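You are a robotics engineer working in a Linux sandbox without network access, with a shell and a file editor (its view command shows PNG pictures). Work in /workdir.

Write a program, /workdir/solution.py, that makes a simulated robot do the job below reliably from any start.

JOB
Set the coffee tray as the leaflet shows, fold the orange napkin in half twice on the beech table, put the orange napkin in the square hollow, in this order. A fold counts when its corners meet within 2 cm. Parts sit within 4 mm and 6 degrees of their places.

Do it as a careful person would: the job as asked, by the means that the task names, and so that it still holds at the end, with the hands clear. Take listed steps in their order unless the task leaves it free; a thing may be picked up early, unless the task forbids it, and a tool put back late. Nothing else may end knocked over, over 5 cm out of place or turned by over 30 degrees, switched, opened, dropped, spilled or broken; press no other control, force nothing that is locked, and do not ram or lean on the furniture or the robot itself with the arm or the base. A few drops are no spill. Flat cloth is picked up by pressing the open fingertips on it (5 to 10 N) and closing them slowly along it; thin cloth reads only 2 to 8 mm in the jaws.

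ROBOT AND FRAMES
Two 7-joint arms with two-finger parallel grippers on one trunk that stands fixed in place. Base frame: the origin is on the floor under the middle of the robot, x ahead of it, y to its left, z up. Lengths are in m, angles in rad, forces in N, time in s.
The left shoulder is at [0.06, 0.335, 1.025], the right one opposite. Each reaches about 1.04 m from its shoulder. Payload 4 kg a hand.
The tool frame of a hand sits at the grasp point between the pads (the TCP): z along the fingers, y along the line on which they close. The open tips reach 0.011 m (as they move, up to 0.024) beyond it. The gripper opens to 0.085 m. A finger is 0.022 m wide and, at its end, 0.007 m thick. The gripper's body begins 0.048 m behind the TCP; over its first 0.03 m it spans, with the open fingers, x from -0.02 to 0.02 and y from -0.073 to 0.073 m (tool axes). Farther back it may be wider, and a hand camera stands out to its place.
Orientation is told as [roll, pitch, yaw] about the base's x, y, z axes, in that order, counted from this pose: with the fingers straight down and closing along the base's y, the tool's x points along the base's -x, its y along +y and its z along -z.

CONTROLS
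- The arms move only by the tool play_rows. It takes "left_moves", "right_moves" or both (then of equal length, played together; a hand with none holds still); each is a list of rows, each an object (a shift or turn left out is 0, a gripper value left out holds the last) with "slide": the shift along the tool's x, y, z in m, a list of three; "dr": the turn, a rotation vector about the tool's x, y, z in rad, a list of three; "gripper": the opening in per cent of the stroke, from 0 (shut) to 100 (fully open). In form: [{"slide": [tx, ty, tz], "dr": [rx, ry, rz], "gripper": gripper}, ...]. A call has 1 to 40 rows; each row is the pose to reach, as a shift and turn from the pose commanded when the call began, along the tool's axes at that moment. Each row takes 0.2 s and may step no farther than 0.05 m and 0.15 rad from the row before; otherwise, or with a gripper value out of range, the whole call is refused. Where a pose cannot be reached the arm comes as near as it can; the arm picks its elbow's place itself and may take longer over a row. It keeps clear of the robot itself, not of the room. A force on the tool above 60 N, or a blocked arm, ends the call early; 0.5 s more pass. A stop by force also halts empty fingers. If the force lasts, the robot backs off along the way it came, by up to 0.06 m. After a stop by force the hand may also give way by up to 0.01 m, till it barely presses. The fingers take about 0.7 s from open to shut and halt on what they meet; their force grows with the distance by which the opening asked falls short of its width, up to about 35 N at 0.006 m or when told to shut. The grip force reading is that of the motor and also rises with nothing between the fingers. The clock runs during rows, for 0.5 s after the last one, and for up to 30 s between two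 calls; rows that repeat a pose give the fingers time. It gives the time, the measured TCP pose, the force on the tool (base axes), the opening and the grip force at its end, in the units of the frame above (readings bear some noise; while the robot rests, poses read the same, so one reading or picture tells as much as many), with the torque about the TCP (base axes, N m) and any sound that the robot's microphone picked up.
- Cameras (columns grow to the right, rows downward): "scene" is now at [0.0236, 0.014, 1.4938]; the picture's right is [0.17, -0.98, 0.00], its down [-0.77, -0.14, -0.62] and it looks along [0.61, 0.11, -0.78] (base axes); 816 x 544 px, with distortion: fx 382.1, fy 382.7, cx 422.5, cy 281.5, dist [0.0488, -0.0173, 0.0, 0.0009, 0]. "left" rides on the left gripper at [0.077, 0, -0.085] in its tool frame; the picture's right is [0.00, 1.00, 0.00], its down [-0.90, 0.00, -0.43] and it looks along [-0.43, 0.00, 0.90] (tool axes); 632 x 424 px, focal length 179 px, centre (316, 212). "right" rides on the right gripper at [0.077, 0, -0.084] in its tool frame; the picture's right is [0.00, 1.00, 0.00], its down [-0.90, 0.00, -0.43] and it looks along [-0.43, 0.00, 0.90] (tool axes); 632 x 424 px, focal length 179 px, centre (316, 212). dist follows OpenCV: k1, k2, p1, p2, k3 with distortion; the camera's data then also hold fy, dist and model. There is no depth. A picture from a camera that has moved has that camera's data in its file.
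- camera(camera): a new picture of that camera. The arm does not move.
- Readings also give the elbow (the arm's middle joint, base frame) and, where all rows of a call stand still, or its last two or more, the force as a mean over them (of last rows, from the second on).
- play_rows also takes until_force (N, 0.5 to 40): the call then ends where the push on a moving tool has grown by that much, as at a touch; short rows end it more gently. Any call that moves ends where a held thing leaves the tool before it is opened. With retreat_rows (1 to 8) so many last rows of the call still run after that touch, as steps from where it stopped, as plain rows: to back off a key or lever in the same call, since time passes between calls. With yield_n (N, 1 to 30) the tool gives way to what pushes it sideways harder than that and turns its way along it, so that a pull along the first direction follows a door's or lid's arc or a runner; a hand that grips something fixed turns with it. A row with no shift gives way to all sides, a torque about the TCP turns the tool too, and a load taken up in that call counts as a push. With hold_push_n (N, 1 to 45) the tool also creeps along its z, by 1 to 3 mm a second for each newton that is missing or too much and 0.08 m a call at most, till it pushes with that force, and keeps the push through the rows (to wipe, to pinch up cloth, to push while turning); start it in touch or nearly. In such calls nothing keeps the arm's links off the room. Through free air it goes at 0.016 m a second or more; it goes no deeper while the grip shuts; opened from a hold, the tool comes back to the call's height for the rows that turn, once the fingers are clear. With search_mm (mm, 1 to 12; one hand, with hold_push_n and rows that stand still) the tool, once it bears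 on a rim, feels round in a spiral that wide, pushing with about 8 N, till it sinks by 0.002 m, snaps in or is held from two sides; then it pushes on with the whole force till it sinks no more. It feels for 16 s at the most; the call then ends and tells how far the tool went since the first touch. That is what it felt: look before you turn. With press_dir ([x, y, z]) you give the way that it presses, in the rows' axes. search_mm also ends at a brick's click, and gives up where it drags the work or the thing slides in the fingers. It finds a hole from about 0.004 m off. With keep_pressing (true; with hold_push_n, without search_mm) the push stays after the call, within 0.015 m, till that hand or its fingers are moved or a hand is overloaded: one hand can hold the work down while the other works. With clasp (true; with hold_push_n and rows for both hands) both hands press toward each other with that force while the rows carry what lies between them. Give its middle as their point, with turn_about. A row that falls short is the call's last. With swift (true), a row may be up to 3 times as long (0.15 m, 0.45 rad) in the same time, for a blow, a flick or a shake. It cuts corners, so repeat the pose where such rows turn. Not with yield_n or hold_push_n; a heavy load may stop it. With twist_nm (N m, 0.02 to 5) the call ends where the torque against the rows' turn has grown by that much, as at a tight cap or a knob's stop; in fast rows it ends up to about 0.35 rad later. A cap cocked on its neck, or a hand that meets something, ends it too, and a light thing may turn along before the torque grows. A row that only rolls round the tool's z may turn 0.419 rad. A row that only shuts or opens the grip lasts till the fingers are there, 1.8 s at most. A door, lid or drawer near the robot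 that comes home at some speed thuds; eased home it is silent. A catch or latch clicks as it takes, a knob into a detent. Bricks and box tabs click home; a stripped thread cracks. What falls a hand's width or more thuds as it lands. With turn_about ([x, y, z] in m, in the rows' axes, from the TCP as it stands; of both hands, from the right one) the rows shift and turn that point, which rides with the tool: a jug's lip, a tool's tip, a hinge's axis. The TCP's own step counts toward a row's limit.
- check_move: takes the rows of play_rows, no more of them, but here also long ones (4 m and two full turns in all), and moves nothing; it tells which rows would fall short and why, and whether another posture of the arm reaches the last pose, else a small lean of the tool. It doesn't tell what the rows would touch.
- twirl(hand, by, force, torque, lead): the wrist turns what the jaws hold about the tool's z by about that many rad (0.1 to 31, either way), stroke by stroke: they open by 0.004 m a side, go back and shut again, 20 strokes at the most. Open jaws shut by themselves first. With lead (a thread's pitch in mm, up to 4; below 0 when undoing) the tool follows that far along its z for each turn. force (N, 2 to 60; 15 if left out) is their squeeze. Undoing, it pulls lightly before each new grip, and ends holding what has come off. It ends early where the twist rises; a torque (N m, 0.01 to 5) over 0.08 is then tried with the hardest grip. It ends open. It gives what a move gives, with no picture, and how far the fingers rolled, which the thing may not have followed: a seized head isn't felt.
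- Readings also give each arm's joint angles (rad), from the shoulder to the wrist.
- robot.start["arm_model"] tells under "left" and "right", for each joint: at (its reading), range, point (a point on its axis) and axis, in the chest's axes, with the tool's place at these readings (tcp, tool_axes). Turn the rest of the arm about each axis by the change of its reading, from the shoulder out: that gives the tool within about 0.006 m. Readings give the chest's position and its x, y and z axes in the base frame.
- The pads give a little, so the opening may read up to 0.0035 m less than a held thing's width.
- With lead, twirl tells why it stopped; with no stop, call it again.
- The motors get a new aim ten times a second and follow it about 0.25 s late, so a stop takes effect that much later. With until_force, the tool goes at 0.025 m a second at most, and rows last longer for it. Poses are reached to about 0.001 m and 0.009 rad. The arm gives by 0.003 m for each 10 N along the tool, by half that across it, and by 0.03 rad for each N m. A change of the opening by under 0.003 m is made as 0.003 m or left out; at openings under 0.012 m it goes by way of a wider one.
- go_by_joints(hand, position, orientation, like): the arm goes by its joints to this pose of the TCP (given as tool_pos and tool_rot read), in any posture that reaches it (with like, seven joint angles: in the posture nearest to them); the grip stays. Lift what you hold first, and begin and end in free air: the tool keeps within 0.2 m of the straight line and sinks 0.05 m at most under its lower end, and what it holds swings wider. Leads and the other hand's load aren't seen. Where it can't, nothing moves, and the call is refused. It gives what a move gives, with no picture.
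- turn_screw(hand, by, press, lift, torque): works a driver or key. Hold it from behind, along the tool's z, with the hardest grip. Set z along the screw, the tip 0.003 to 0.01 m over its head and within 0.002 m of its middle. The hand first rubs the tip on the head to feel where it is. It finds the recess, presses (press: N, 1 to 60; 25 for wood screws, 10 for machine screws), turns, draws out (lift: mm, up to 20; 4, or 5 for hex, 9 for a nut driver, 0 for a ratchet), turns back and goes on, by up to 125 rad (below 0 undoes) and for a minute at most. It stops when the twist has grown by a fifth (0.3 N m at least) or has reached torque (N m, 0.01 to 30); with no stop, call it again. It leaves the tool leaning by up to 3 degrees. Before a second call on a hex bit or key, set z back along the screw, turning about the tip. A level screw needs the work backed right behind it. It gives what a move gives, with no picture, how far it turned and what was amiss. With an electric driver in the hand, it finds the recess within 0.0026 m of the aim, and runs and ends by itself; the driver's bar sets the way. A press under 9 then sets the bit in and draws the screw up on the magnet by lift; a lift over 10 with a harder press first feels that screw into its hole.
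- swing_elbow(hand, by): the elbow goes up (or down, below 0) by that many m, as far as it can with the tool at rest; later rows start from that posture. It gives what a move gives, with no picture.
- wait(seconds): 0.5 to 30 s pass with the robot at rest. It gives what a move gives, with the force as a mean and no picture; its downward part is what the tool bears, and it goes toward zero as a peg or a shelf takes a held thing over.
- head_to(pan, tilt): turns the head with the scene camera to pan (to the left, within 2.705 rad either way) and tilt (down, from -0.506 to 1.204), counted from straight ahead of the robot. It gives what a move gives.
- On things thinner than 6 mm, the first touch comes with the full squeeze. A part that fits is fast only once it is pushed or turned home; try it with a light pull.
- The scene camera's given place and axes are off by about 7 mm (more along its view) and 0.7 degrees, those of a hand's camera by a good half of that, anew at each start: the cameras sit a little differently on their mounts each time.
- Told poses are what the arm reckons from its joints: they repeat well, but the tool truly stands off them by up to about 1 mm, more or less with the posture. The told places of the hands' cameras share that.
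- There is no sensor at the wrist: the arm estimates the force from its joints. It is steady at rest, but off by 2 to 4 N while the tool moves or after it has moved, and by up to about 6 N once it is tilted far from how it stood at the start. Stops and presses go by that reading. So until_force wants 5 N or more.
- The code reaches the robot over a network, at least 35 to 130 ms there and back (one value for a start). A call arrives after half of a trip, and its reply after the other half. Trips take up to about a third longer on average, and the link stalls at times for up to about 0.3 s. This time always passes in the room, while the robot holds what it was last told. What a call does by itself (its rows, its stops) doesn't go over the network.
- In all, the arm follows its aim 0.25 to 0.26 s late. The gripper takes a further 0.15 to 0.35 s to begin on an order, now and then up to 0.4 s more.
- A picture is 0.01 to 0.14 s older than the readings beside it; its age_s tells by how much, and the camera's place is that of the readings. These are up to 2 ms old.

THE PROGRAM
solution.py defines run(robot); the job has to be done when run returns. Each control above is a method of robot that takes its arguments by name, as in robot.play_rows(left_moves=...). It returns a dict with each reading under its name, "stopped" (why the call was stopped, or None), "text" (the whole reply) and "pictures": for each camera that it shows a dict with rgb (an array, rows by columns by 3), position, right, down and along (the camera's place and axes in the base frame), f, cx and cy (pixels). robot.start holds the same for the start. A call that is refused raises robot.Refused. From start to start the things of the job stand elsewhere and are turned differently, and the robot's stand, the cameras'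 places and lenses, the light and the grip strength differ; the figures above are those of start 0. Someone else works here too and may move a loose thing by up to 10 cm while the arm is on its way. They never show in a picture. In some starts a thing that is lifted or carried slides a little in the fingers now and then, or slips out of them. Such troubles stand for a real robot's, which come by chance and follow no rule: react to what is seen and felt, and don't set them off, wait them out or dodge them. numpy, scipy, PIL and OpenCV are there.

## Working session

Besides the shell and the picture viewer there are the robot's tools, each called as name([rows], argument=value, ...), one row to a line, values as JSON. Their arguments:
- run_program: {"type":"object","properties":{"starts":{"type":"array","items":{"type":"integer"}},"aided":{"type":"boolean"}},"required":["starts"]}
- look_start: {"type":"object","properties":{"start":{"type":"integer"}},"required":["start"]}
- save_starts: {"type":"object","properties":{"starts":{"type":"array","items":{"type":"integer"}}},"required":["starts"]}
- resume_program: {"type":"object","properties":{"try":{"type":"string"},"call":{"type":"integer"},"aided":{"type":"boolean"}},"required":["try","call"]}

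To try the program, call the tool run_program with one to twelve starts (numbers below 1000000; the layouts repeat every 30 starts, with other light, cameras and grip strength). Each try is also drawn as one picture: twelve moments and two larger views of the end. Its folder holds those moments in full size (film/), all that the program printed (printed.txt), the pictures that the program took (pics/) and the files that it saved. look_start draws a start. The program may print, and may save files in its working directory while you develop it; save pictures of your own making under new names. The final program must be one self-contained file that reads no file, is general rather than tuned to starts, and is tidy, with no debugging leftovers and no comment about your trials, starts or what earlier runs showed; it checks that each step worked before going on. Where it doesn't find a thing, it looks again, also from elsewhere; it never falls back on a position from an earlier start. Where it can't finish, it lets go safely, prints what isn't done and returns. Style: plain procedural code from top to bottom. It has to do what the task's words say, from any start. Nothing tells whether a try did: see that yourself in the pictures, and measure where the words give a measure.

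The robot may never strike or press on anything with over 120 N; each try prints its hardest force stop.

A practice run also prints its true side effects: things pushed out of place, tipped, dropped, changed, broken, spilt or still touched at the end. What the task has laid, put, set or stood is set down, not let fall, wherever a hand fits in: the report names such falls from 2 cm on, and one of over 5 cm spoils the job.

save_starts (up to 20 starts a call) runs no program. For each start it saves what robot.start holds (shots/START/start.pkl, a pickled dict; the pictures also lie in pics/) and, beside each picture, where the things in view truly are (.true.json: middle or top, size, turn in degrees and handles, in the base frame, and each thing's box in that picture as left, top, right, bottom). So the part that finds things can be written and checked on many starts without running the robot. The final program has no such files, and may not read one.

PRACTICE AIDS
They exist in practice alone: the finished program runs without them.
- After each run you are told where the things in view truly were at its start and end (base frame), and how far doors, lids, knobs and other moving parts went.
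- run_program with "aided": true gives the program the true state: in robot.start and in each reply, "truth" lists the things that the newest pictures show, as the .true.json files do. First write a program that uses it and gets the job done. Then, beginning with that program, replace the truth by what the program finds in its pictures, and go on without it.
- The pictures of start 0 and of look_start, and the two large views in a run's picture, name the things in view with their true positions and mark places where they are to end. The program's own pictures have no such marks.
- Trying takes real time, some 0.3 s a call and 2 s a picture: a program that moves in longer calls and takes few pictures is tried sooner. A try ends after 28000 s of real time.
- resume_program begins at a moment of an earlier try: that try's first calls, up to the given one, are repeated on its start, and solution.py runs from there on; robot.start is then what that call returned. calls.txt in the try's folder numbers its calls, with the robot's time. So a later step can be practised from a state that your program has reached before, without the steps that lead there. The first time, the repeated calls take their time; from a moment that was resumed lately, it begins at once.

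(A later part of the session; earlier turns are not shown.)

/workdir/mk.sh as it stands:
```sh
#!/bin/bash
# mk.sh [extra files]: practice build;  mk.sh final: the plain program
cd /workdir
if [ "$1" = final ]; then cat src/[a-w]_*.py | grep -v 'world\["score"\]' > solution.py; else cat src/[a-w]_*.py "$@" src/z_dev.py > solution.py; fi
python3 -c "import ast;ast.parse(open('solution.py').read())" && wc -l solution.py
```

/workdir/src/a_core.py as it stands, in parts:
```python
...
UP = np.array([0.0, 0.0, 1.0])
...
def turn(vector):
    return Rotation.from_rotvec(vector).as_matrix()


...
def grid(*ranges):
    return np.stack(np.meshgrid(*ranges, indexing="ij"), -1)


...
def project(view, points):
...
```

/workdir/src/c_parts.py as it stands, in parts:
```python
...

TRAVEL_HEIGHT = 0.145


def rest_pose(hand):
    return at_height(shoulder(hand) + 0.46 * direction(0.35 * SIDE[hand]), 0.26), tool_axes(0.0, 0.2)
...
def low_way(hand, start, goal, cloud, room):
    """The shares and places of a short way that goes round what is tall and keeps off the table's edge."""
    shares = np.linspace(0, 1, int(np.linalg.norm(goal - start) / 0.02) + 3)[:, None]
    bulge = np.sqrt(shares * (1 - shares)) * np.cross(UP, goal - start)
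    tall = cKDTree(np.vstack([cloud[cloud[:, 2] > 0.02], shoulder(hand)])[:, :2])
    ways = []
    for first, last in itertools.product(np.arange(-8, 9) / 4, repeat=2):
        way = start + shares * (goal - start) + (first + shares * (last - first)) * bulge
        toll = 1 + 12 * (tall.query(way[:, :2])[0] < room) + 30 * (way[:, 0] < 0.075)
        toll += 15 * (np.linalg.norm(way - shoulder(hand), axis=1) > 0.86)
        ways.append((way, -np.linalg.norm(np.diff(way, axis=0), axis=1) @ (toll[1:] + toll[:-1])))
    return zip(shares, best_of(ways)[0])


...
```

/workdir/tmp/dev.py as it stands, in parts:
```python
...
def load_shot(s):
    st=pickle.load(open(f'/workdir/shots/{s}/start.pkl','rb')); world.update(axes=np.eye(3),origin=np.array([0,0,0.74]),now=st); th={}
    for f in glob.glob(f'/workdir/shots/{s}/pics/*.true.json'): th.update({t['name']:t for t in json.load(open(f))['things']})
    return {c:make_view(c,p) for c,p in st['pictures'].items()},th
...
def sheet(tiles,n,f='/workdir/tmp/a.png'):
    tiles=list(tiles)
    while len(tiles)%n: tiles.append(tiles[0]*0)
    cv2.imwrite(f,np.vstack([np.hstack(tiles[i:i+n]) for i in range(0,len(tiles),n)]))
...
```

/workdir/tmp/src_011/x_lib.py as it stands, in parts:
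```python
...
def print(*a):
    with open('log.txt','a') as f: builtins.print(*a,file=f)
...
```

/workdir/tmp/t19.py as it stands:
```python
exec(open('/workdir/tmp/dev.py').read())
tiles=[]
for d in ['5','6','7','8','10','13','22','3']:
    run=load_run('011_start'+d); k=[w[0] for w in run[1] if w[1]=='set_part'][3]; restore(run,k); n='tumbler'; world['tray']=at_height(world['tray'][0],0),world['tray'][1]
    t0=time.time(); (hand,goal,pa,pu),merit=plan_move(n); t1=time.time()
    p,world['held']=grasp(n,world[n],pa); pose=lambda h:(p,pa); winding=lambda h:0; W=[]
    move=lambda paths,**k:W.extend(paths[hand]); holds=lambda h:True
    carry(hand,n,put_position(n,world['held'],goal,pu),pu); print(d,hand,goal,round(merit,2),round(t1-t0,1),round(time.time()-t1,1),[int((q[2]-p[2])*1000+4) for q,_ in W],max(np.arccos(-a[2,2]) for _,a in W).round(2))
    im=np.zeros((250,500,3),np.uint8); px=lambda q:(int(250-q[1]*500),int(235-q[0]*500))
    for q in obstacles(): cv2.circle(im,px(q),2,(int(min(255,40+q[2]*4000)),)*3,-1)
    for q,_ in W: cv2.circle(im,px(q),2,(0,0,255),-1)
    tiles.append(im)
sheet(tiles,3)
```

```bash
cd /workdir && sed -i "s/'5','6','7'/'5','7'/" tmp/t19.py && python3 tmp/t19.py
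```

```text
5 left [ 0.115 -0.265  0.008] 5.15 0.6 0.1 [37, 37, 37, 37, 38, 38, 38, 38, 38, 24, 24, 24, 24, 25, 25, 25, 25, 25, 25, 25, 25, 25, 25, 25, 25, 41, 41, 41, 41, 41, 41, 32, 32] 0.22
7 left [ 0.19  -0.115  0.   ] 5.2 0.7 0.1 [37, 37, 38, 39, 39, 39, 39, 39, 26, 26, 26, 26, 26, 26, 26, 26, 26, 26, 26, 26, 26, 26, 26, 26, 25] 0.36
8 left [ 0.175 -0.145  0.   ] 5.2 0.7 0.1 [26, 26, 27, 37, 37, 38, 38, 38, 38, 38, 25, 25, 25, 25, 25, 25, 25, 25, 25, 25, 25, 25, 25, 25, 25, 24, 23] 0.18
10 left [ 0.175 -0.265  0.008] 5.05 0.6 0.1 [37, 37, 38, 38, 38, 38, 38, 38, 38, 24, 24, 24, 24, 24, 23, 23, 23, 23, 23, 23, 23, 23, 23, 23, 23, 23, 39, 39, 39, 39, 39, 39, 31] 0.25
13 left [ 0.1  -0.13  0.  ] 5.2 0.7 0.1 [26, 26, 27, 27, 27, 26, 26, 36, 36, 36, 36, 36, 36, 23, 23, 23, 23, 23, 23, 23, 23, 23, 23, 23, 23, 23, 23, 23] 0.0
22 left [ 0.16 -0.13  0.  ] 5.2 0.7 0.1 [37, 37, 38, 39, 39, 39, 39, 39, 26, 26, 26, 26, 26, 26, 26, 26, 26, 26, 26, 26, 26, 26, 26, 26, 26, 26, 25] 0.42
3 right [ 0.3007 -0.3034  0.008 ] 5.16 0.3 0.1 [26, 26, 26, 26, 26, 26, 36, 36, 36, 36, 36, 22, 23, 23, 23, 22, 22, 22, 22, 22, 22, 22, 22, 22, 22, 22, 22, 22, 22, 22, 22, 22, 38, 38, 38] 0.0/workdir/tmp/t19.py:8: RuntimeWarning: invalid value encountered in arccos
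  carry(hand,n,put_position(n,world['held'],goal,pu),pu); print(d,hand,goal,round(merit,2),round(t1-t0,1),round(time.time()-t1,1),[int((q[2]-p[2])*1000+4) for q,_ in W],max(np.arccos(-a[2,2]) for _,a in W).round(2))
```

View /workdir/tmp/a.png

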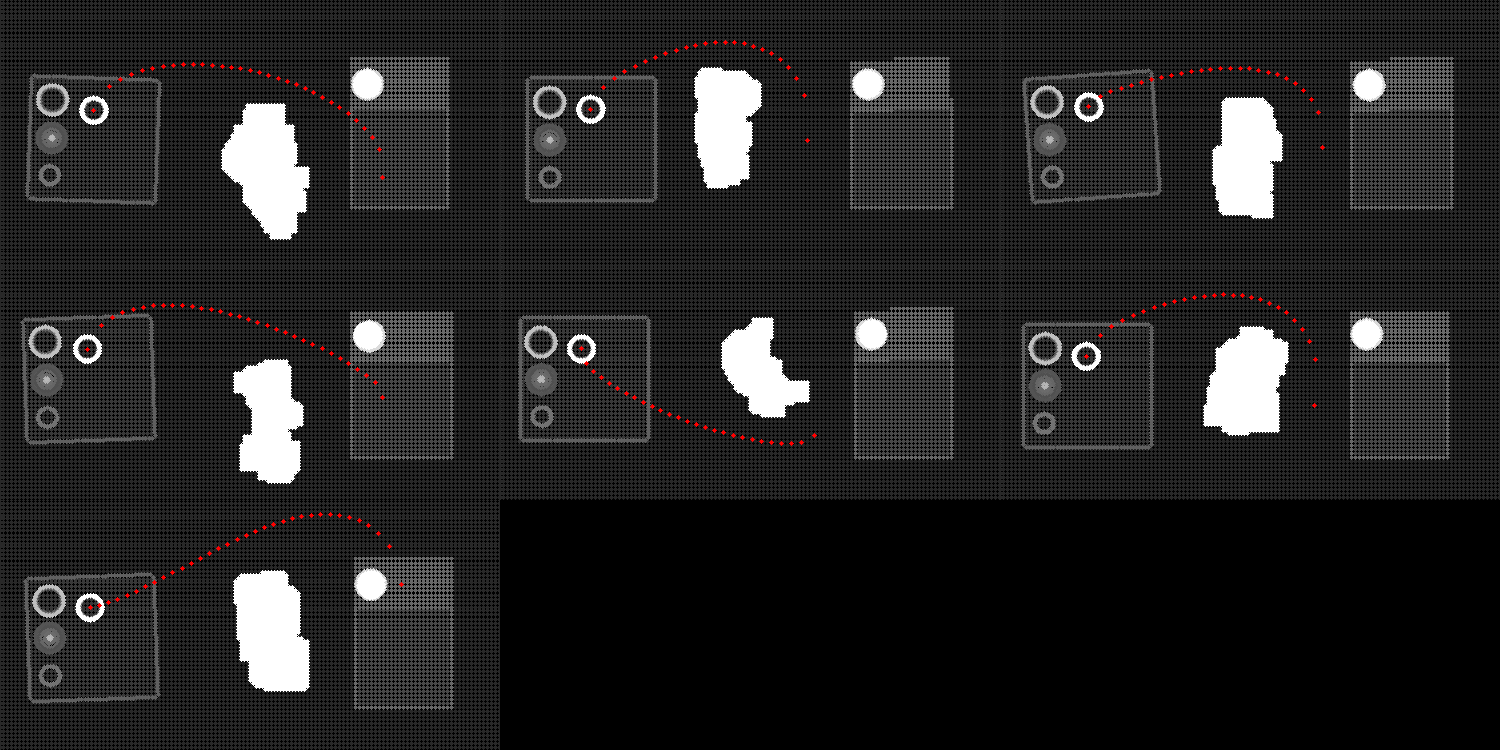

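```bash
cd /workdir && python3 - <<'EOF'
exec(open('/workdir/tmp/dev.py').read())
for s in range(30):
    V,th=load_shot(s); T=th.get('beech table'); 
    c=np.array(T.get('centre',T.get('top'))) if T else None
    R=turn(np.radians(T['yaw']+90)*UP); o=c-R[:,0]*0.395; out=[]
    for n in ('coffee leaflet','yellow t-shirt','blue cup tray'):
        t=th.get(n)
        if t: out.append((((np.array(t['centre'])-o)@R).round(3).tolist(),t.get('size'),None if 'yaw' not in t else t['yaw']-T['yaw']))
    print(s,*[(a[:2],c) for a,b,c in out], out[0][1] if s<2 else '')
EOF
```

```text
0 ([0.201, 0.33], -1.0) [0.26, 0.25, 0.014]
1 ([0.19, 0.334], 3.0) [0.26, 0.25, 0.014]
2 ([0.187, 0.309], -4.0) 
3 ([0.599, -0.043], -13.0) ([0.188, 0.322], 2.0) 
4 ([0.19, 0.315], -4.0) 
5 
6 ([0.217, 0.31], -2.0) 
7 ([0.185, 0.32], 0.0) 
8 ([0.189, 0.321], 3.0) 
9 ([0.194, 0.337], 11.0) 
10 ([0.206, 0.327], 1.0) 
11 ([0.191, 0.332], 6.0) 
12 ([0.19, 0.337], 0.0) 
13 ([0.207, 0.34], 1.0) 
14 ([0.191, 0.341], 11.0) 
15 ([0.191, 0.321], 3.0) 
16 ([0.203, 0.347], -3.0) 
17 ([0.196, 0.328], 5.0) 
18 ([0.19, 0.318], 2.0) 
19 ([0.186, 0.337], -5.0) 
20 
21 ([0.197, 0.338], 5.0) 
22 ([0.191, 0.326], 0.0) 
23 ([0.19, 0.314], 3.0) 
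24 ([0.196, 0.319], 0.0) 
25 
26 ([0.188, 0.337], 12.0) 
27 ([0.188, 0.334], 7.0) 
28 ([0.194, 0.318], -3.0) 
29 ([0.197, 0.334], 7.0) 
```

```bash
cd /workdir && python3 - <<'EOF'
exec(open('/workdir/tmp/dev.py').read())
tiles=[]
for s in range(30):
    V,th=load_shot(s); T=th.get('beech table'); c=np.array(T.get('centre',T.get('top')))
    R=turn(np.radians(T['yaw']+90)*UP); o=c-R[:,0]*0.395-0.74*UP
    P=grid(np.arange(0.8,0.3,-0.004),np.arange(0.62,-0.38,-0.004),[0.0])[:,:,0]
    uv=project(V['scene'],o+P@R.T).astype(np.float32); im=cv2.remap(V['scene']['rgb'],uv[...,0],uv[...,1],1)[...,::-1].copy()
    for x in (0.45,0.5,0.55): im[int((0.8-x)/0.004),::3]=(255,0,0)
    cv2.putText(im,str(s),(3,15),0,0.5,(0,255,0)); tiles.append(im)
sheet(tiles,6)
EOF
```

```text
(no output)
```

View /workdir/tmp/a.png

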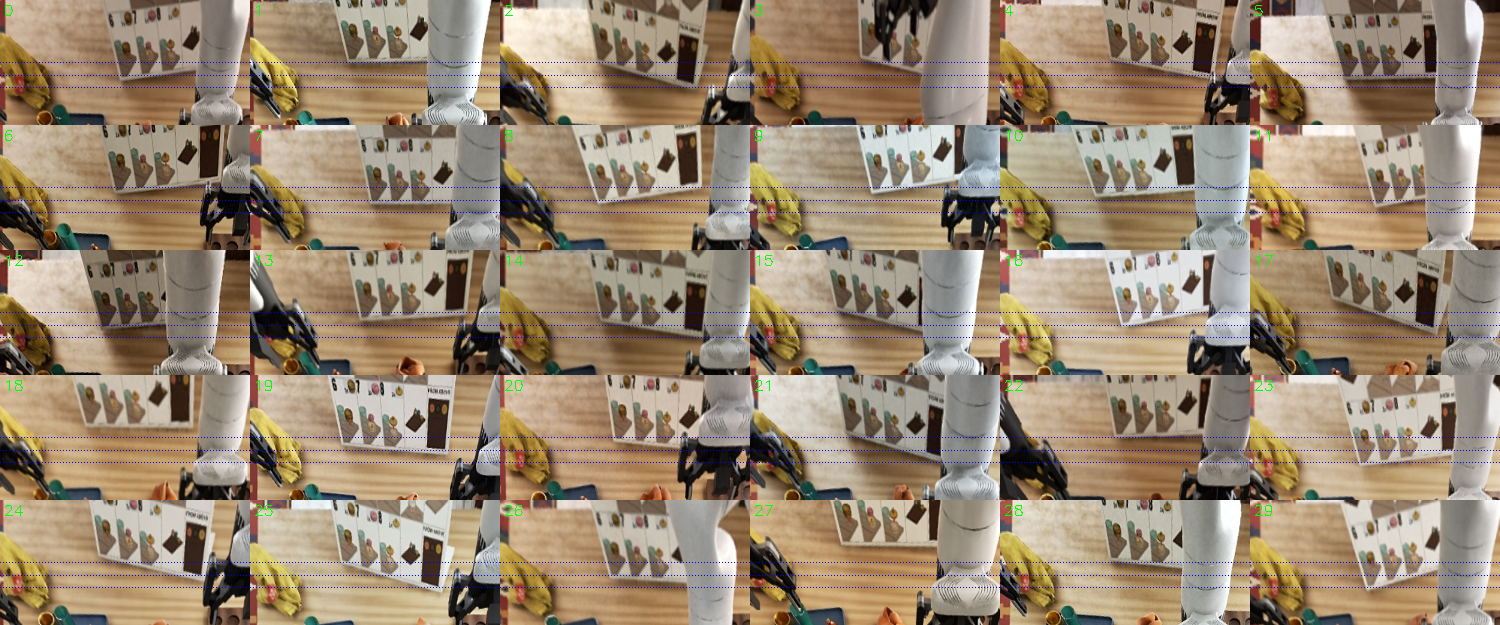

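```bash
cd /workdir && python3 - <<'EOF'
f='src/c_parts.py'; s=open(f).read()
s=s.replace("+ 30 * (way[:, 0] < 0.075)","+ 30 * ((way[:, 0] < 0.075) | (way[:, 0] > WORK_DEPTH))")
s=s.replace("TRAVEL_HEIGHT = 0.145\n","TRAVEL_HEIGHT = 0.145\n# The hands keep to the front half of the table, clear of the leaflet.\nWORK_DEPTH = 0.38\n")
open(f,'w').write(s)
EOF
./mk.sh src/x6.py
```

```text
1290 solution.py
```

run_program(starts=[0,1,2,4,9,16,7,8,11,15], aided=true)

```text
start 0: the program ran to its end; ended at 704 s after 422 calls; force stops 0; side effects: none; picture: runs/012_start0/film.png
truly, at the start (base frame, m): copper cup holder middle [0.625, 0.381, 0.763], turned -91.0 degrees; porcelain cup middle [0.626, 0.466, 0.765], turned -91.0 degrees; copper dome middle [0.735, 0.38, 0.763], turned -91.0 degrees; teal tumbler middle [0.746, 0.463, 0.781], turned -91.0 degrees; brass sweet dish middle [0.762, 0.544, 0.761], turned -91.0 degrees; pink sweet middle [0.612, 0.547, 0.752], turned -91.0 degrees; brass dish lid middle [0.687, 0.545, 0.76], turned -91.0 degrees; orange napkin middle [0.672, 0.165, 0.762], its own corners [[0.668, 0.162, 0.74], [0.771, 0.199, 0.741], [0.711, 0.127, 0.783], [0.548, 0.16, 0.741]], 22% lying open; beech table top [0.88, 0.13, 0.74], turned -90.0 degrees; square hollow top [0.632, -0.17, 0.748], turned -90.0 degrees; blue cup tray middle [0.686, 0.46, 0.747], turned -91.0 degrees; walnut coffee tray middle [0.68, -0.17, 0.748], turned -90.0 degrees
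truly, at the end (base frame, m): copper cup holder middle [0.779, -0.105, 0.767], turned -1.0 degrees; porcelain cup middle [0.779, -0.104, 0.783], turned -145.0 degrees; copper dome middle [0.78, -0.104, 0.817], turned -163.0 degrees; teal tumbler middle [0.779, -0.167, 0.785], turned -102.0 degrees; brass sweet dish middle [0.779, -0.233, 0.765], turned -168.0 degrees; brass dish lid middle [0.778, -0.232, 0.792], turned -153.0 degrees; orange napkin middle [0.672, 0.165, 0.762], its own corners [[0.668, 0.162, 0.74], [0.771, 0.199, 0.741], [0.711, 0.127, 0.783], [0.548, 0.16, 0.741]], 22% lying open; beech table top [0.88, 0.13, 0.74], turned -90.0 degrees; square hollow top [0.632, -0.17, 0.748], turned -90.0 degrees; walnut coffee tray middle [0.68, -0.17, 0.748], turned -90.0 degrees; blue cup tray middle [0.686, 0.46, 0.747], turned -91.0 degrees
real 1226 clock 703.9

start 1: the program ran to its end; ended at 1236 s after 906 calls; force stops 0; side effects: none; picture: runs/012_start1/film.png
truly, at the start (base frame, m): copper cup holder middle [0.619, 0.381, 0.763], turned -87.0 degrees; porcelain cup middle [0.65, 0.452, 0.765], turned 81.0 degrees; copper dome middle [0.729, 0.387, 0.763], turned -87.0 degrees; teal tumbler middle [0.734, 0.47, 0.781], turned -87.0 degrees; brass sweet dish middle [0.745, 0.553, 0.761], turned -87.0 degrees; pink sweet middle [0.596, 0.545, 0.752], turned -87.0 degrees; brass dish lid middle [0.67, 0.549, 0.76], turned -87.0 degrees; orange napkin middle [0.709, 0.152, 0.763], its own corners [[0.713, 0.152, 0.74], [0.816, 0.185, 0.743], [0.745, 0.146, 0.79], [0.585, 0.168, 0.741]], 19% lying open; beech table top [0.88, 0.13, 0.74], turned -90.0 degrees; square hollow top [0.632, -0.17, 0.748], turned -90.0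 degrees; blue cup tray middle [0.675, 0.464, 0.747], turned -87.0 degrees
truly, at the end (base frame, m): copper cup holder middle [0.78, -0.104, 0.767], turned -168.0 degrees; porcelain cup middle [0.781, -0.103, 0.783], turned -76.0 degrees; copper dome middle [0.668, 0.008, 0.759], turned 77.0 degrees; teal tumbler middle [0.734, 0.47, 0.781], turned -87.0 degrees; brass sweet dish middle [0.745, 0.553, 0.761], turned -87.0 degrees; pink sweet middle [0.596, 0.545, 0.752], turned -87.0 degrees; brass dish lid middle [0.67, 0.549, 0.76], turned -87.0 degrees; orange napkin middle [0.712, 0.128, 0.758], its own corners [[0.713, 0.152, 0.74], [0.816, 0.19, 0.744], [0.742, 0.157, 0.779], [0.596, 0.059, 0.741]], 21% lying open; beech table top [0.88, 0.13, 0.74], turned -90.0 degrees; square hollow top [0.632, -0.17, 0.748], turned -90.0 degrees; walnut coffee tray middle [0.68, -0.17, 0.748], turned -90.0 degrees; blue cup tray middle [0.675, 0.464, 0.747], turned -87.0 degrees
Not done: dome
real 2308 clock 1235.6

start 2: the program ran to its end; ended at 686 s after 442 calls; force stops 0; side effects: none; picture: runs/012_start2/film.png
truly, at the start (base frame, m): copper cup holder middle [0.606, 0.363, 0.763], turned -94.0 degrees; porcelain cup middle [0.612, 0.448, 0.765], turned -94.0 degrees; copper dome middle [0.716, 0.355, 0.763], turned -94.0 degrees; teal tumbler middle [0.732, 0.438, 0.781], turned -94.0 degrees; brass sweet dish middle [0.752, 0.518, 0.761], turned -94.0 degrees; pink sweet middle [0.603, 0.529, 0.752], turned -94.0 degrees; brass dish lid middle [0.678, 0.524, 0.76], turned -94.0 degrees; orange napkin middle [0.673, 0.07, 0.759], its own corners [[0.665, 0.058, 0.741], [0.778, 0.088, 0.742], [0.651, 0.011, 0.741],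 [0.572, 0.044, 0.741]], 20% lying open; beech table top [0.88, 0.13, 0.74], turned -90.0 degrees; square hollow top [0.632, -0.17, 0.748], turned -90.0 degrees; blue cup tray middle [0.672, 0.439, 0.747], turned -94.0 degrees; walnut coffee tray middle [0.68, -0.17, 0.748], turned -90.0 degrees
truly, at the end (base frame, m): copper cup holder middle [0.778, -0.103, 0.767], turned -119.0 degrees; porcelain cup middle [0.778, -0.104, 0.783], turned -149.0 degrees; copper dome middle [0.778, -0.104, 0.817], turned -108.0 degrees; teal tumbler middle [0.778, -0.165, 0.785], turned -111.0 degrees; brass sweet dish middle [0.778, -0.231, 0.765], turned -137.0 degrees; brass dish lid middle [0.778, -0.23, 0.792], turned -160.0 degrees; orange napkin middle [0.673, 0.07, 0.759], its own corners [[0.665, 0.058, 0.741], [0.778, 0.088, 0.742], [0.651, 0.011, 0.741], [0.572, 0.044, 0.741]], 20% lying open; beech table top [0.88, 0.13, 0.74], turned -90.0 degrees; square hollow top [0.632, -0.17, 0.748], turned -90.0 degrees; walnut coffee tray middle [0.68, -0.17, 0.748], turned -90.0 degrees; blue cup tray middle [0.672, 0.439, 0.747], turned -94.0 degrees
real 1152 clock 685.8

start 4: the program ran to its end; ended at 698 s after 435 calls; force stops 0; side effects: none; picture: runs/012_start4/film.png
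truly, at the start (base frame, m): copper cup holder middle [0.61, 0.37, 0.763], turned -94.0 degrees; porcelain cup middle [0.616, 0.454, 0.765], turned -94.0 degrees; copper dome middle [0.719, 0.361, 0.763], turned -94.0 degrees; teal tumbler middle [0.736, 0.443, 0.781], turned -94.0 degrees; brass sweet dish middle [0.757, 0.524, 0.761], turned -94.0 degrees; pink sweet middle [0.607, 0.535, 0.752], turned -94.0 degrees; brass dish lid middle [0.682, 0.53, 0.76], turned -94.0 degrees; orange napkin middle [0.689, 0.12, 0.765], its own corners [[0.672, 0.11, 0.741], [0.773, 0.122, 0.741], [0.703, 0.062, 0.779], [0.556, 0.132, 0.741]], 22% lying open; beech table top [0.88, 0.13, 0.74], turned -90.0 degrees; square hollow top [0.632, -0.17, 0.748], turned -90.0 degrees; walnut coffee tray middle [0.68, -0.17, 0.748], turned -90.0 degrees; blue cup tray middle [0.675, 0.445, 0.747], turned -94.0 degrees
truly, at the end (base frame, m): copper cup holder middle [0.778, -0.103, 0.767], turned 138.0 degrees; porcelain cup middle [0.778, -0.103, 0.783], turned -145.0 degrees; copper dome middle [0.779, -0.102, 0.817], turned -165.0 degrees; teal tumbler middle [0.779, -0.165, 0.785], turned -108.0 degrees; brass sweet dish middle [0.778, -0.231, 0.765], turned 179.0 degrees; brass dish lid middle [0.778, -0.23, 0.792], turned -82.0 degrees; orange napkin middle [0.689, 0.12, 0.765], its own corners [[0.672, 0.11, 0.741], [0.773, 0.122, 0.741], [0.703, 0.062, 0.779], [0.556, 0.132, 0.741]], 22% lying open; beech table top [0.88, 0.13, 0.74], turned -90.0 degrees; square hollow top [0.632, -0.17, 0.748], turned -90.0 degrees; walnut coffee tray middle [0.68, -0.17, 0.748], turned -90.0 degrees; blue cup tray middle [0.675, 0.445, 0.747], turned -94.0 degrees
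real 1165 clock 698.4

start 9: the program ran to its end; ended at 682 s after 420 calls; force stops 0; side effects: none; picture: runs/012_start9/film.png
truly, at the start (base frame, m): copper cup holder middle [0.635, 0.377, 0.763], turned -79.0 degrees; porcelain cup middle [0.632, 0.444, 0.765], turned 105.0 degrees; copper dome middle [0.743, 0.398, 0.763], turned -79.0 degrees; teal tumbler middle [0.737, 0.481, 0.781], turned -79.0 degrees; brass sweet dish middle [0.736, 0.565, 0.761], turned -79.0 degrees; pink sweet middle [0.589, 0.536, 0.752], turned -79.0 degrees; brass dish lid middle [0.662, 0.55, 0.76], turned -79.0 degrees; orange napkin middle [0.625, 0.118, 0.758], its own corners [[0.629, 0.132, 0.741], [0.71, 0.124, 0.741], [0.582, 0.242, 0.741], [0.497, 0.082, 0.741]], 30% lying open; beech table top [0.88, 0.13, 0.74], turned -90.0 degrees; square hollow top [0.632, -0.17, 0.748], turned -90.0 degrees; walnut coffee tray middle [0.68, -0.17, 0.748], turned -90.0 degrees; blue cup tray middle [0.679, 0.467, 0.747], turned -79.0 degrees
truly, at the end (base frame, m): copper cup holder middle [0.778, -0.103, 0.767], turned -99.0 degrees; porcelain cup middle [0.777, -0.102, 0.783], turned 110.0 degrees; copper dome middle [0.778, -0.102, 0.817], turned -169.0 degrees; teal tumbler middle [0.779, -0.167, 0.785], turned -60.0 degrees; brass sweet dish middle [0.779, -0.232, 0.765], turned -150.0 degrees; brass dish lid middle [0.779, -0.231, 0.792], turned -146.0 degrees; orange napkin middle [0.625, 0.118, 0.758], its own corners [[0.629, 0.132, 0.741], [0.71, 0.124, 0.741], [0.582, 0.242, 0.741], [0.497, 0.082, 0.741]], 30% lying open; beech table top [0.88, 0.13, 0.74], turned -90.0 degrees; square hollow top [0.632, -0.17, 0.748], turned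 -90.0 degrees; walnut coffee tray middle [0.68, -0.17, 0.748], turned -90.0 degrees; blue cup tray middle [0.679, 0.467, 0.747], turned -79.0 degrees
real 1145 clock 681.5

start 16: the program ran to its end; ended at 308 s after 201 calls; force stops 0; side effects: none; picture: runs/012_start16/film.png
truly, at the start (base frame, m): copper cup holder middle [0.654, 0.389, 0.763], turned -117.0 degrees; porcelain cup middle [0.665, 0.477, 0.765], turned 10.0 degrees; copper dome middle [0.733, 0.394, 0.763], turned -93.0 degrees; teal tumbler middle [0.748, 0.477, 0.781], turned -93.0 degrees; brass sweet dish middle [0.767, 0.558, 0.761], turned -93.0 degrees; pink sweet middle [0.617, 0.565, 0.752], turned -93.0 degrees; brass dish lid middle [0.692, 0.561, 0.76], turned -93.0 degrees; orange napkin middle [0.656, 0.189, 0.761], its own corners [[0.653, 0.178, 0.741], [0.759, 0.184, 0.741], [0.664, 0.17, 0.786], [0.542, 0.171, 0.741]], 23% lying open; beech table top [0.88, 0.13, 0.74], turned -90.0 degrees; square hollow top [0.632, -0.17, 0.748], turned -90.0 degrees; blue cup tray middle [0.688, 0.477, 0.747], turned -93.0 degrees; walnut coffee tray middle [0.68, -0.17, 0.748], turned -90.0 degrees
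truly, at the end (base frame, m): copper cup holder middle [0.778, -0.103, 0.767], turned -174.0 degrees; porcelain cup middle [0.778, -0.102, 0.783], turned -51.0 degrees; copper dome middle [0.778, -0.101, 0.817], turned -166.0 degrees; teal tumbler middle [0.779, -0.165, 0.785], turned -85.0 degrees; brass sweet dish middle [0.767, 0.558, 0.761], turned -93.0 degrees; pink sweet middle [0.617, 0.565, 0.752], turned -93.0 degrees; brass dish lid middle [0.692, 0.561, 0.76], turned -93.0 degrees; orange napkin middle [0.656, 0.189, 0.761], its own corners [[0.653, 0.178, 0.741], [0.759, 0.184, 0.741], [0.664, 0.17, 0.786], [0.542, 0.171, 0.741]], 23% lying open; beech table top [0.88, 0.13, 0.74], turned -90.0 degrees; square hollow top [0.632, -0.17, 0.748], turned -90.0 degrees; walnut coffee tray middle [0.68, -0.17, 0.748], turned -90.0 degrees; blue cup tray middle [0.688, 0.477, 0.747], turned -93.0 degrees
))
         ~~~~^^^^^^^^^^^^
  File "solution.py", line 1218, in run
    if name in plan: upset(name, plan[name], rng)
                     ~~~~~^^^^^^^^^^^^^^^^^^^^^^^
  File "solution.py", line 1196, in upset
    if step == 'r': (hand, goal, pa, pu), merit = plan_carry('left', name, spot)
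                                                  ~~~~~~~~~~^^^^^^^^^^^^^^^^^^^^
  File "solution.py", line 1275, in g
    out = f(*a, **k); DEPTH[0] -= 1
  File "solution.py", line 903, in plan_carry
    spots = world[name][0], goal + 0.016 * UP * (name == "sweet")
            ~~~~~^^^^^^
KeyError: 'dish'

real 550 clock 308.3

start 7: the program ran to its end; ended at 638 s after 400 calls; force stops 0; side effects: none; picture: runs/012_start7/film.png
truly, at the start (base frame, m): copper cup holder middle [0.61, 0.37, 0.763], turned -90.0 degrees; porcelain cup middle [0.61, 0.455, 0.765], turned -90.0 degrees; copper dome middle [0.72, 0.37, 0.763], turned -90.0 degrees; teal tumbler middle [0.73, 0.453, 0.781], turned -90.0 degrees; brass sweet dish middle [0.745, 0.535, 0.761], turned -90.0 degrees; pink sweet middle [0.595, 0.535, 0.752], turned -90.0 degrees; brass dish lid middle [0.67, 0.535, 0.76], turned -90.0 degrees; orange napkin middle [0.709, 0.18, 0.758], its own corners [[0.696, 0.166, 0.741], [0.8, 0.211, 0.741], [0.681, 0.135, 0.741], [0.594, 0.153, 0.742]], 20% lying open; beech table top [0.88, 0.13, 0.74], turned -90.0 degrees; square hollow top [0.632, -0.17, 0.748], turned -90.0 degrees; blue cup tray middle [0.67, 0.45, 0.747], turned -90.0 degrees
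truly, at the end (base frame, m): copper cup holder middle [0.777, -0.103, 0.767], turned -127.0 degrees; porcelain cup middle [0.777, -0.102, 0.783], turned -144.0 degrees; copper dome middle [0.777, -0.102, 0.817], turned -145.0 degrees; teal tumbler middle [0.777, -0.165, 0.785], turned -105.0 degrees; brass sweet dish middle [0.778, -0.231, 0.765], turned -146.0 degrees; brass dish lid middle [0.777, -0.23, 0.792], turned -152.0 degrees; orange napkin middle [0.709, 0.18, 0.758], its own corners [[0.696, 0.166, 0.741], [0.8, 0.211, 0.741], [0.681, 0.135, 0.741], [0.594, 0.153, 0.742]], 20% lying open; beech table top [0.88, 0.13, 0.74], turned -90.0 degrees; square hollow top [0.632, -0.17, 0.748], turned -90.0 degrees; walnut coffee tray middle [0.68, -0.17, 0.748], turned -90.0 degrees; blue cup tray middle [0.67, 0.45, 0.747], turned -90.0 degrees
truly, parts that move: tomato mill crank turns from 0 (shut) to 360 (open) degrees: 0 at the start, 0 to 0 on the way, 0 at the end
real 1127 clock 637.8

start 8: the program ran to its end; ended at 550 s after 365 calls; force stops 0; side effects: none; picture: runs/012_start8/film.png
truly, at the start (base frame, m): copper cup holder middle [0.619, 0.417, 0.763], turned -87.0 degrees; porcelain cup middle [0.605, 0.492, 0.765], turned -158.0 degrees; copper dome middle [0.729, 0.424, 0.763], turned -87.0 degrees; teal tumbler middle [0.734, 0.507, 0.781], turned -87.0 degrees; brass sweet dish middle [0.744, 0.59, 0.761], turned -87.0 degrees; pink sweet middle [0.594, 0.581, 0.752], turned -87.0 degrees; brass dish lid middle [0.669, 0.585, 0.76], turned -87.0 degrees; orange napkin middle [0.651, 0.198, 0.761], its own corners [[0.647, 0.206, 0.741], [0.753, 0.229, 0.744], [0.66, 0.16, 0.765], [0.519, 0.181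, 0.741]], 22% lying open; beech table top [0.88, 0.18, 0.74], turned -90.0 degrees; square hollow top [0.632, -0.12, 0.748], turned -90.0 degrees; walnut coffee tray middle [0.68, -0.12, 0.748], turned -90.0 degrees; blue cup tray middle [0.674, 0.501, 0.747], turned -87.0 degrees
truly, at the end (base frame, m): copper cup holder middle [0.777, -0.054, 0.767], turned -115.0 degrees; porcelain cup middle [0.777, -0.054, 0.783], turned 146.0 degrees; copper dome middle [0.778, -0.054, 0.817], turned -117.0 degrees; teal tumbler middle [0.779, -0.116, 0.785], turned -109.0 degrees; brass sweet dish middle [0.779, -0.182, 0.765], turned -168.0 degrees; brass dish lid middle [0.778, -0.182, 0.792], turned -150.0 degrees; orange napkin middle [0.651, 0.198, 0.761], its own corners [[0.647, 0.206, 0.741], [0.753, 0.229, 0.744], [0.66, 0.16, 0.765], [0.519, 0.181, 0.741]], 22% lying open; beech table top [0.88, 0.18, 0.74], turned -90.0 degrees; square hollow top [0.632, -0.12, 0.748], turned -90.0 degrees; walnut coffee tray middle [0.68, -0.12, 0.748], turned -90.0 degrees; blue cup tray middle [0.674, 0.501, 0.747], turned -87.0 degrees
real 1004 clock 549.7

start 11: the program ran to its end; ended at 532 s after 327 calls; force stops 0; side effects: none; picture: runs/012_start11/film.png
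truly, at the start (base frame, m): copper cup holder middle [0.624, 0.426, 0.763], turned -84.0 degrees; porcelain cup middle [0.605, 0.503, 0.765], turned 169.0 degrees; copper dome middle [0.734, 0.437, 0.763], turned -84.0 degrees; teal tumbler middle [0.735, 0.521, 0.781], turned -84.0 degrees; brass sweet dish middle [0.742, 0.604, 0.761], turned -84.0 degrees; pink sweet middle [0.593, 0.589, 0.752], turned -84.0 degrees; brass dish lid middle [0.667, 0.597, 0.76], turned -84.0 degrees; orange napkin middle [0.65, 0.217, 0.763], its own corners [[0.647, 0.205, 0.74], [0.752, 0.246, 0.741], [0.638, 0.166, 0.741], [0.511, 0.201, 0.741]], 23% lying open; beech table top [0.88, 0.18, 0.74], turned -90.0 degrees; square hollow top [0.632, -0.12, 0.748], turned -90.0 degrees; blue cup tray middle [0.676, 0.512, 0.747], turned -84.0 degrees
truly, at the end (base frame, m): copper cup holder middle [0.779, -0.055, 0.767], turned -133.0 degrees; porcelain cup middle [0.778, -0.054, 0.783], turned 100.0 degrees; copper dome middle [0.779, -0.054, 0.817], turned -167.0 degrees; teal tumbler middle [0.778, -0.115, 0.785], turned -113.0 degrees; brass sweet dish middle [0.778, -0.182, 0.765], turned -148.0 degrees; brass dish lid middle [0.778, -0.181, 0.792], turned -145.0 degrees; orange napkin middle [0.65, 0.217, 0.763], its own corners [[0.647, 0.205, 0.74], [0.752, 0.246, 0.741], [0.638, 0.166, 0.741], [0.511, 0.201, 0.741]], 23% lying open; beech table top [0.88, 0.18, 0.74], turned -90.0 degrees; square hollow top [0.632, -0.12, 0.748], turned -90.0 degrees; walnut coffee tray middle [0.68, -0.12, 0.748], turned -90.0 degrees; blue cup tray middle [0.676, 0.512, 0.747], turned -84.0 degrees
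real 960 clock 531.9

start 15: the program ran to its end; ended at 582 s after 353 calls; force stops 0; side effects: none; picture: runs/012_start15/film.png
truly, at the start (base frame, m): copper cup holder middle [0.62, 0.369, 0.763], turned -87.0 degrees; porcelain cup middle [0.616, 0.453, 0.765], turned -87.0 degrees; copper dome middle [0.73, 0.374, 0.763], turned -87.0 degrees; teal tumbler middle [0.736, 0.457, 0.781], turned -87.0 degrees; brass sweet dish middle [0.747, 0.54, 0.761], turned -87.0 degrees; pink sweet middle [0.597, 0.533, 0.752], turned -87.0 degrees; brass dish lid middle [0.672, 0.536, 0.76], turned -87.0 degrees; orange napkin middle [0.691, 0.118, 0.762], its own corners [[0.689, 0.095, 0.744], [0.778, 0.112, 0.741], [0.719, 0.101, 0.795], [0.577, 0.138, 0.741]], 24% lying open; beech table top [0.88, 0.13, 0.74], turned -90.0 degrees; square hollow top [0.632, -0.17, 0.748], turned -90.0 degrees; blue cup tray middle [0.676, 0.451, 0.747], turned -87.0 degrees
truly, at the end (base frame, m): copper cup holder middle [0.778, -0.104, 0.767], turned 169.0 degrees; porcelain cup middle [0.779, -0.103, 0.783], turned -144.0 degrees; copper dome middle [0.779, -0.103, 0.817], turned -96.0 degrees; teal tumbler middle [0.778, -0.165, 0.785], turned -102.0 degrees; brass sweet dish middle [0.778, -0.233, 0.765], turned -139.0 degrees; brass dish lid middle [0.777, -0.234, 0.792], turned -144.0 degrees; orange napkin middle [0.691, 0.118, 0.762], its own corners [[0.689, 0.095, 0.744], [0.778, 0.112, 0.741], [0.719, 0.101, 0.795], [0.577, 0.138, 0.741]], 24% lying open; beech table top [0.88, 0.13, 0.74], turned -90.0 degrees; square hollow top [0.632, -0.17, 0.748], turned -90.0 degrees; walnut coffee tray middle [0.68, -0.17, 0.748], turned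 -90.0 degrees; blue cup tray middle [0.676, 0.451, 0.747], turned -87.0 degrees
real 1059 clock 581.8
```

```bash
cd /workdir && ls && ls src tmp runs | head -120 && wc -l src/*.py && cat mk.sh
```

```text
mk.sh
pics
runs
shots
solution.py
src
start0
tmp
runs:
003_start0
004_start0
005_start0
005_start1
005_start2
006_start0
006_start1
006_start2
006_start4
007_start4
008_start4
009_start0
009_start13
009_start17
009_start26
009_start3
009_start9
010_start0
010_start13
010_start26
010_start3
011_start10
011_start11
011_start12
011_start13
011_start14
011_start15
011_start22
011_start3
011_start5
011_start6
011_start7
011_start8
012_start0
012_start1
012_start11
012_start15
012_start16
012_start2
012_start4
012_start7
012_start8
012_start9

src:
a_core.py
b_things.py
c_parts.py
w_run.py
x1.py
x2.py
x3.py
x4.py
x5.py
x6.py
x_lib.py
z_dev.py

tmp:
a.jpg
a.png
b.jpg
b.png
c.jpg
cal.py
cal2.py
col.py
dev.py
mm.py
mont.py
mz.py
o.txt
prof.py
sheet.py
sheet0.jpg
sheet1.jpg
sheet2.jpg
sheet3.jpg
src_011
t1.py
t10.py
t11.py
t12.py
t13.py
t14.py
t15.py
t16.py
t17.py
t18.py
t19.py
t2.py
t3.py
t4.py
t5.py
t6.py
t7.py
t8.py
t9.py
tints.pkl
  382 src/a_core.py
  333 src/b_things.py
  441 src/c_parts.py
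   10 src/w_run.py
   17 src/x1.py
   26 src/x2.py
   38 src/x3.py
   33 src/x4.py
   26 src/x5.py
   55 src/x6.py
  116 src/x_lib.py
   69 src/z_dev.py
 1546 total
#!/bin/bash
# mk.sh [extra files]: practice build;  mk.sh final: the plain program
cd /workdir
if [ "$1" = final ]; then cat src/[a-w]_*.py | grep -v 'world\["score"\]' > solution.py; else cat src/[a-w]_*.py "$@" src/z_dev.py > solution.py; fi
python3 -c "import ast;ast.parse(open('solution.py').read())" && wc -l solution.py
```

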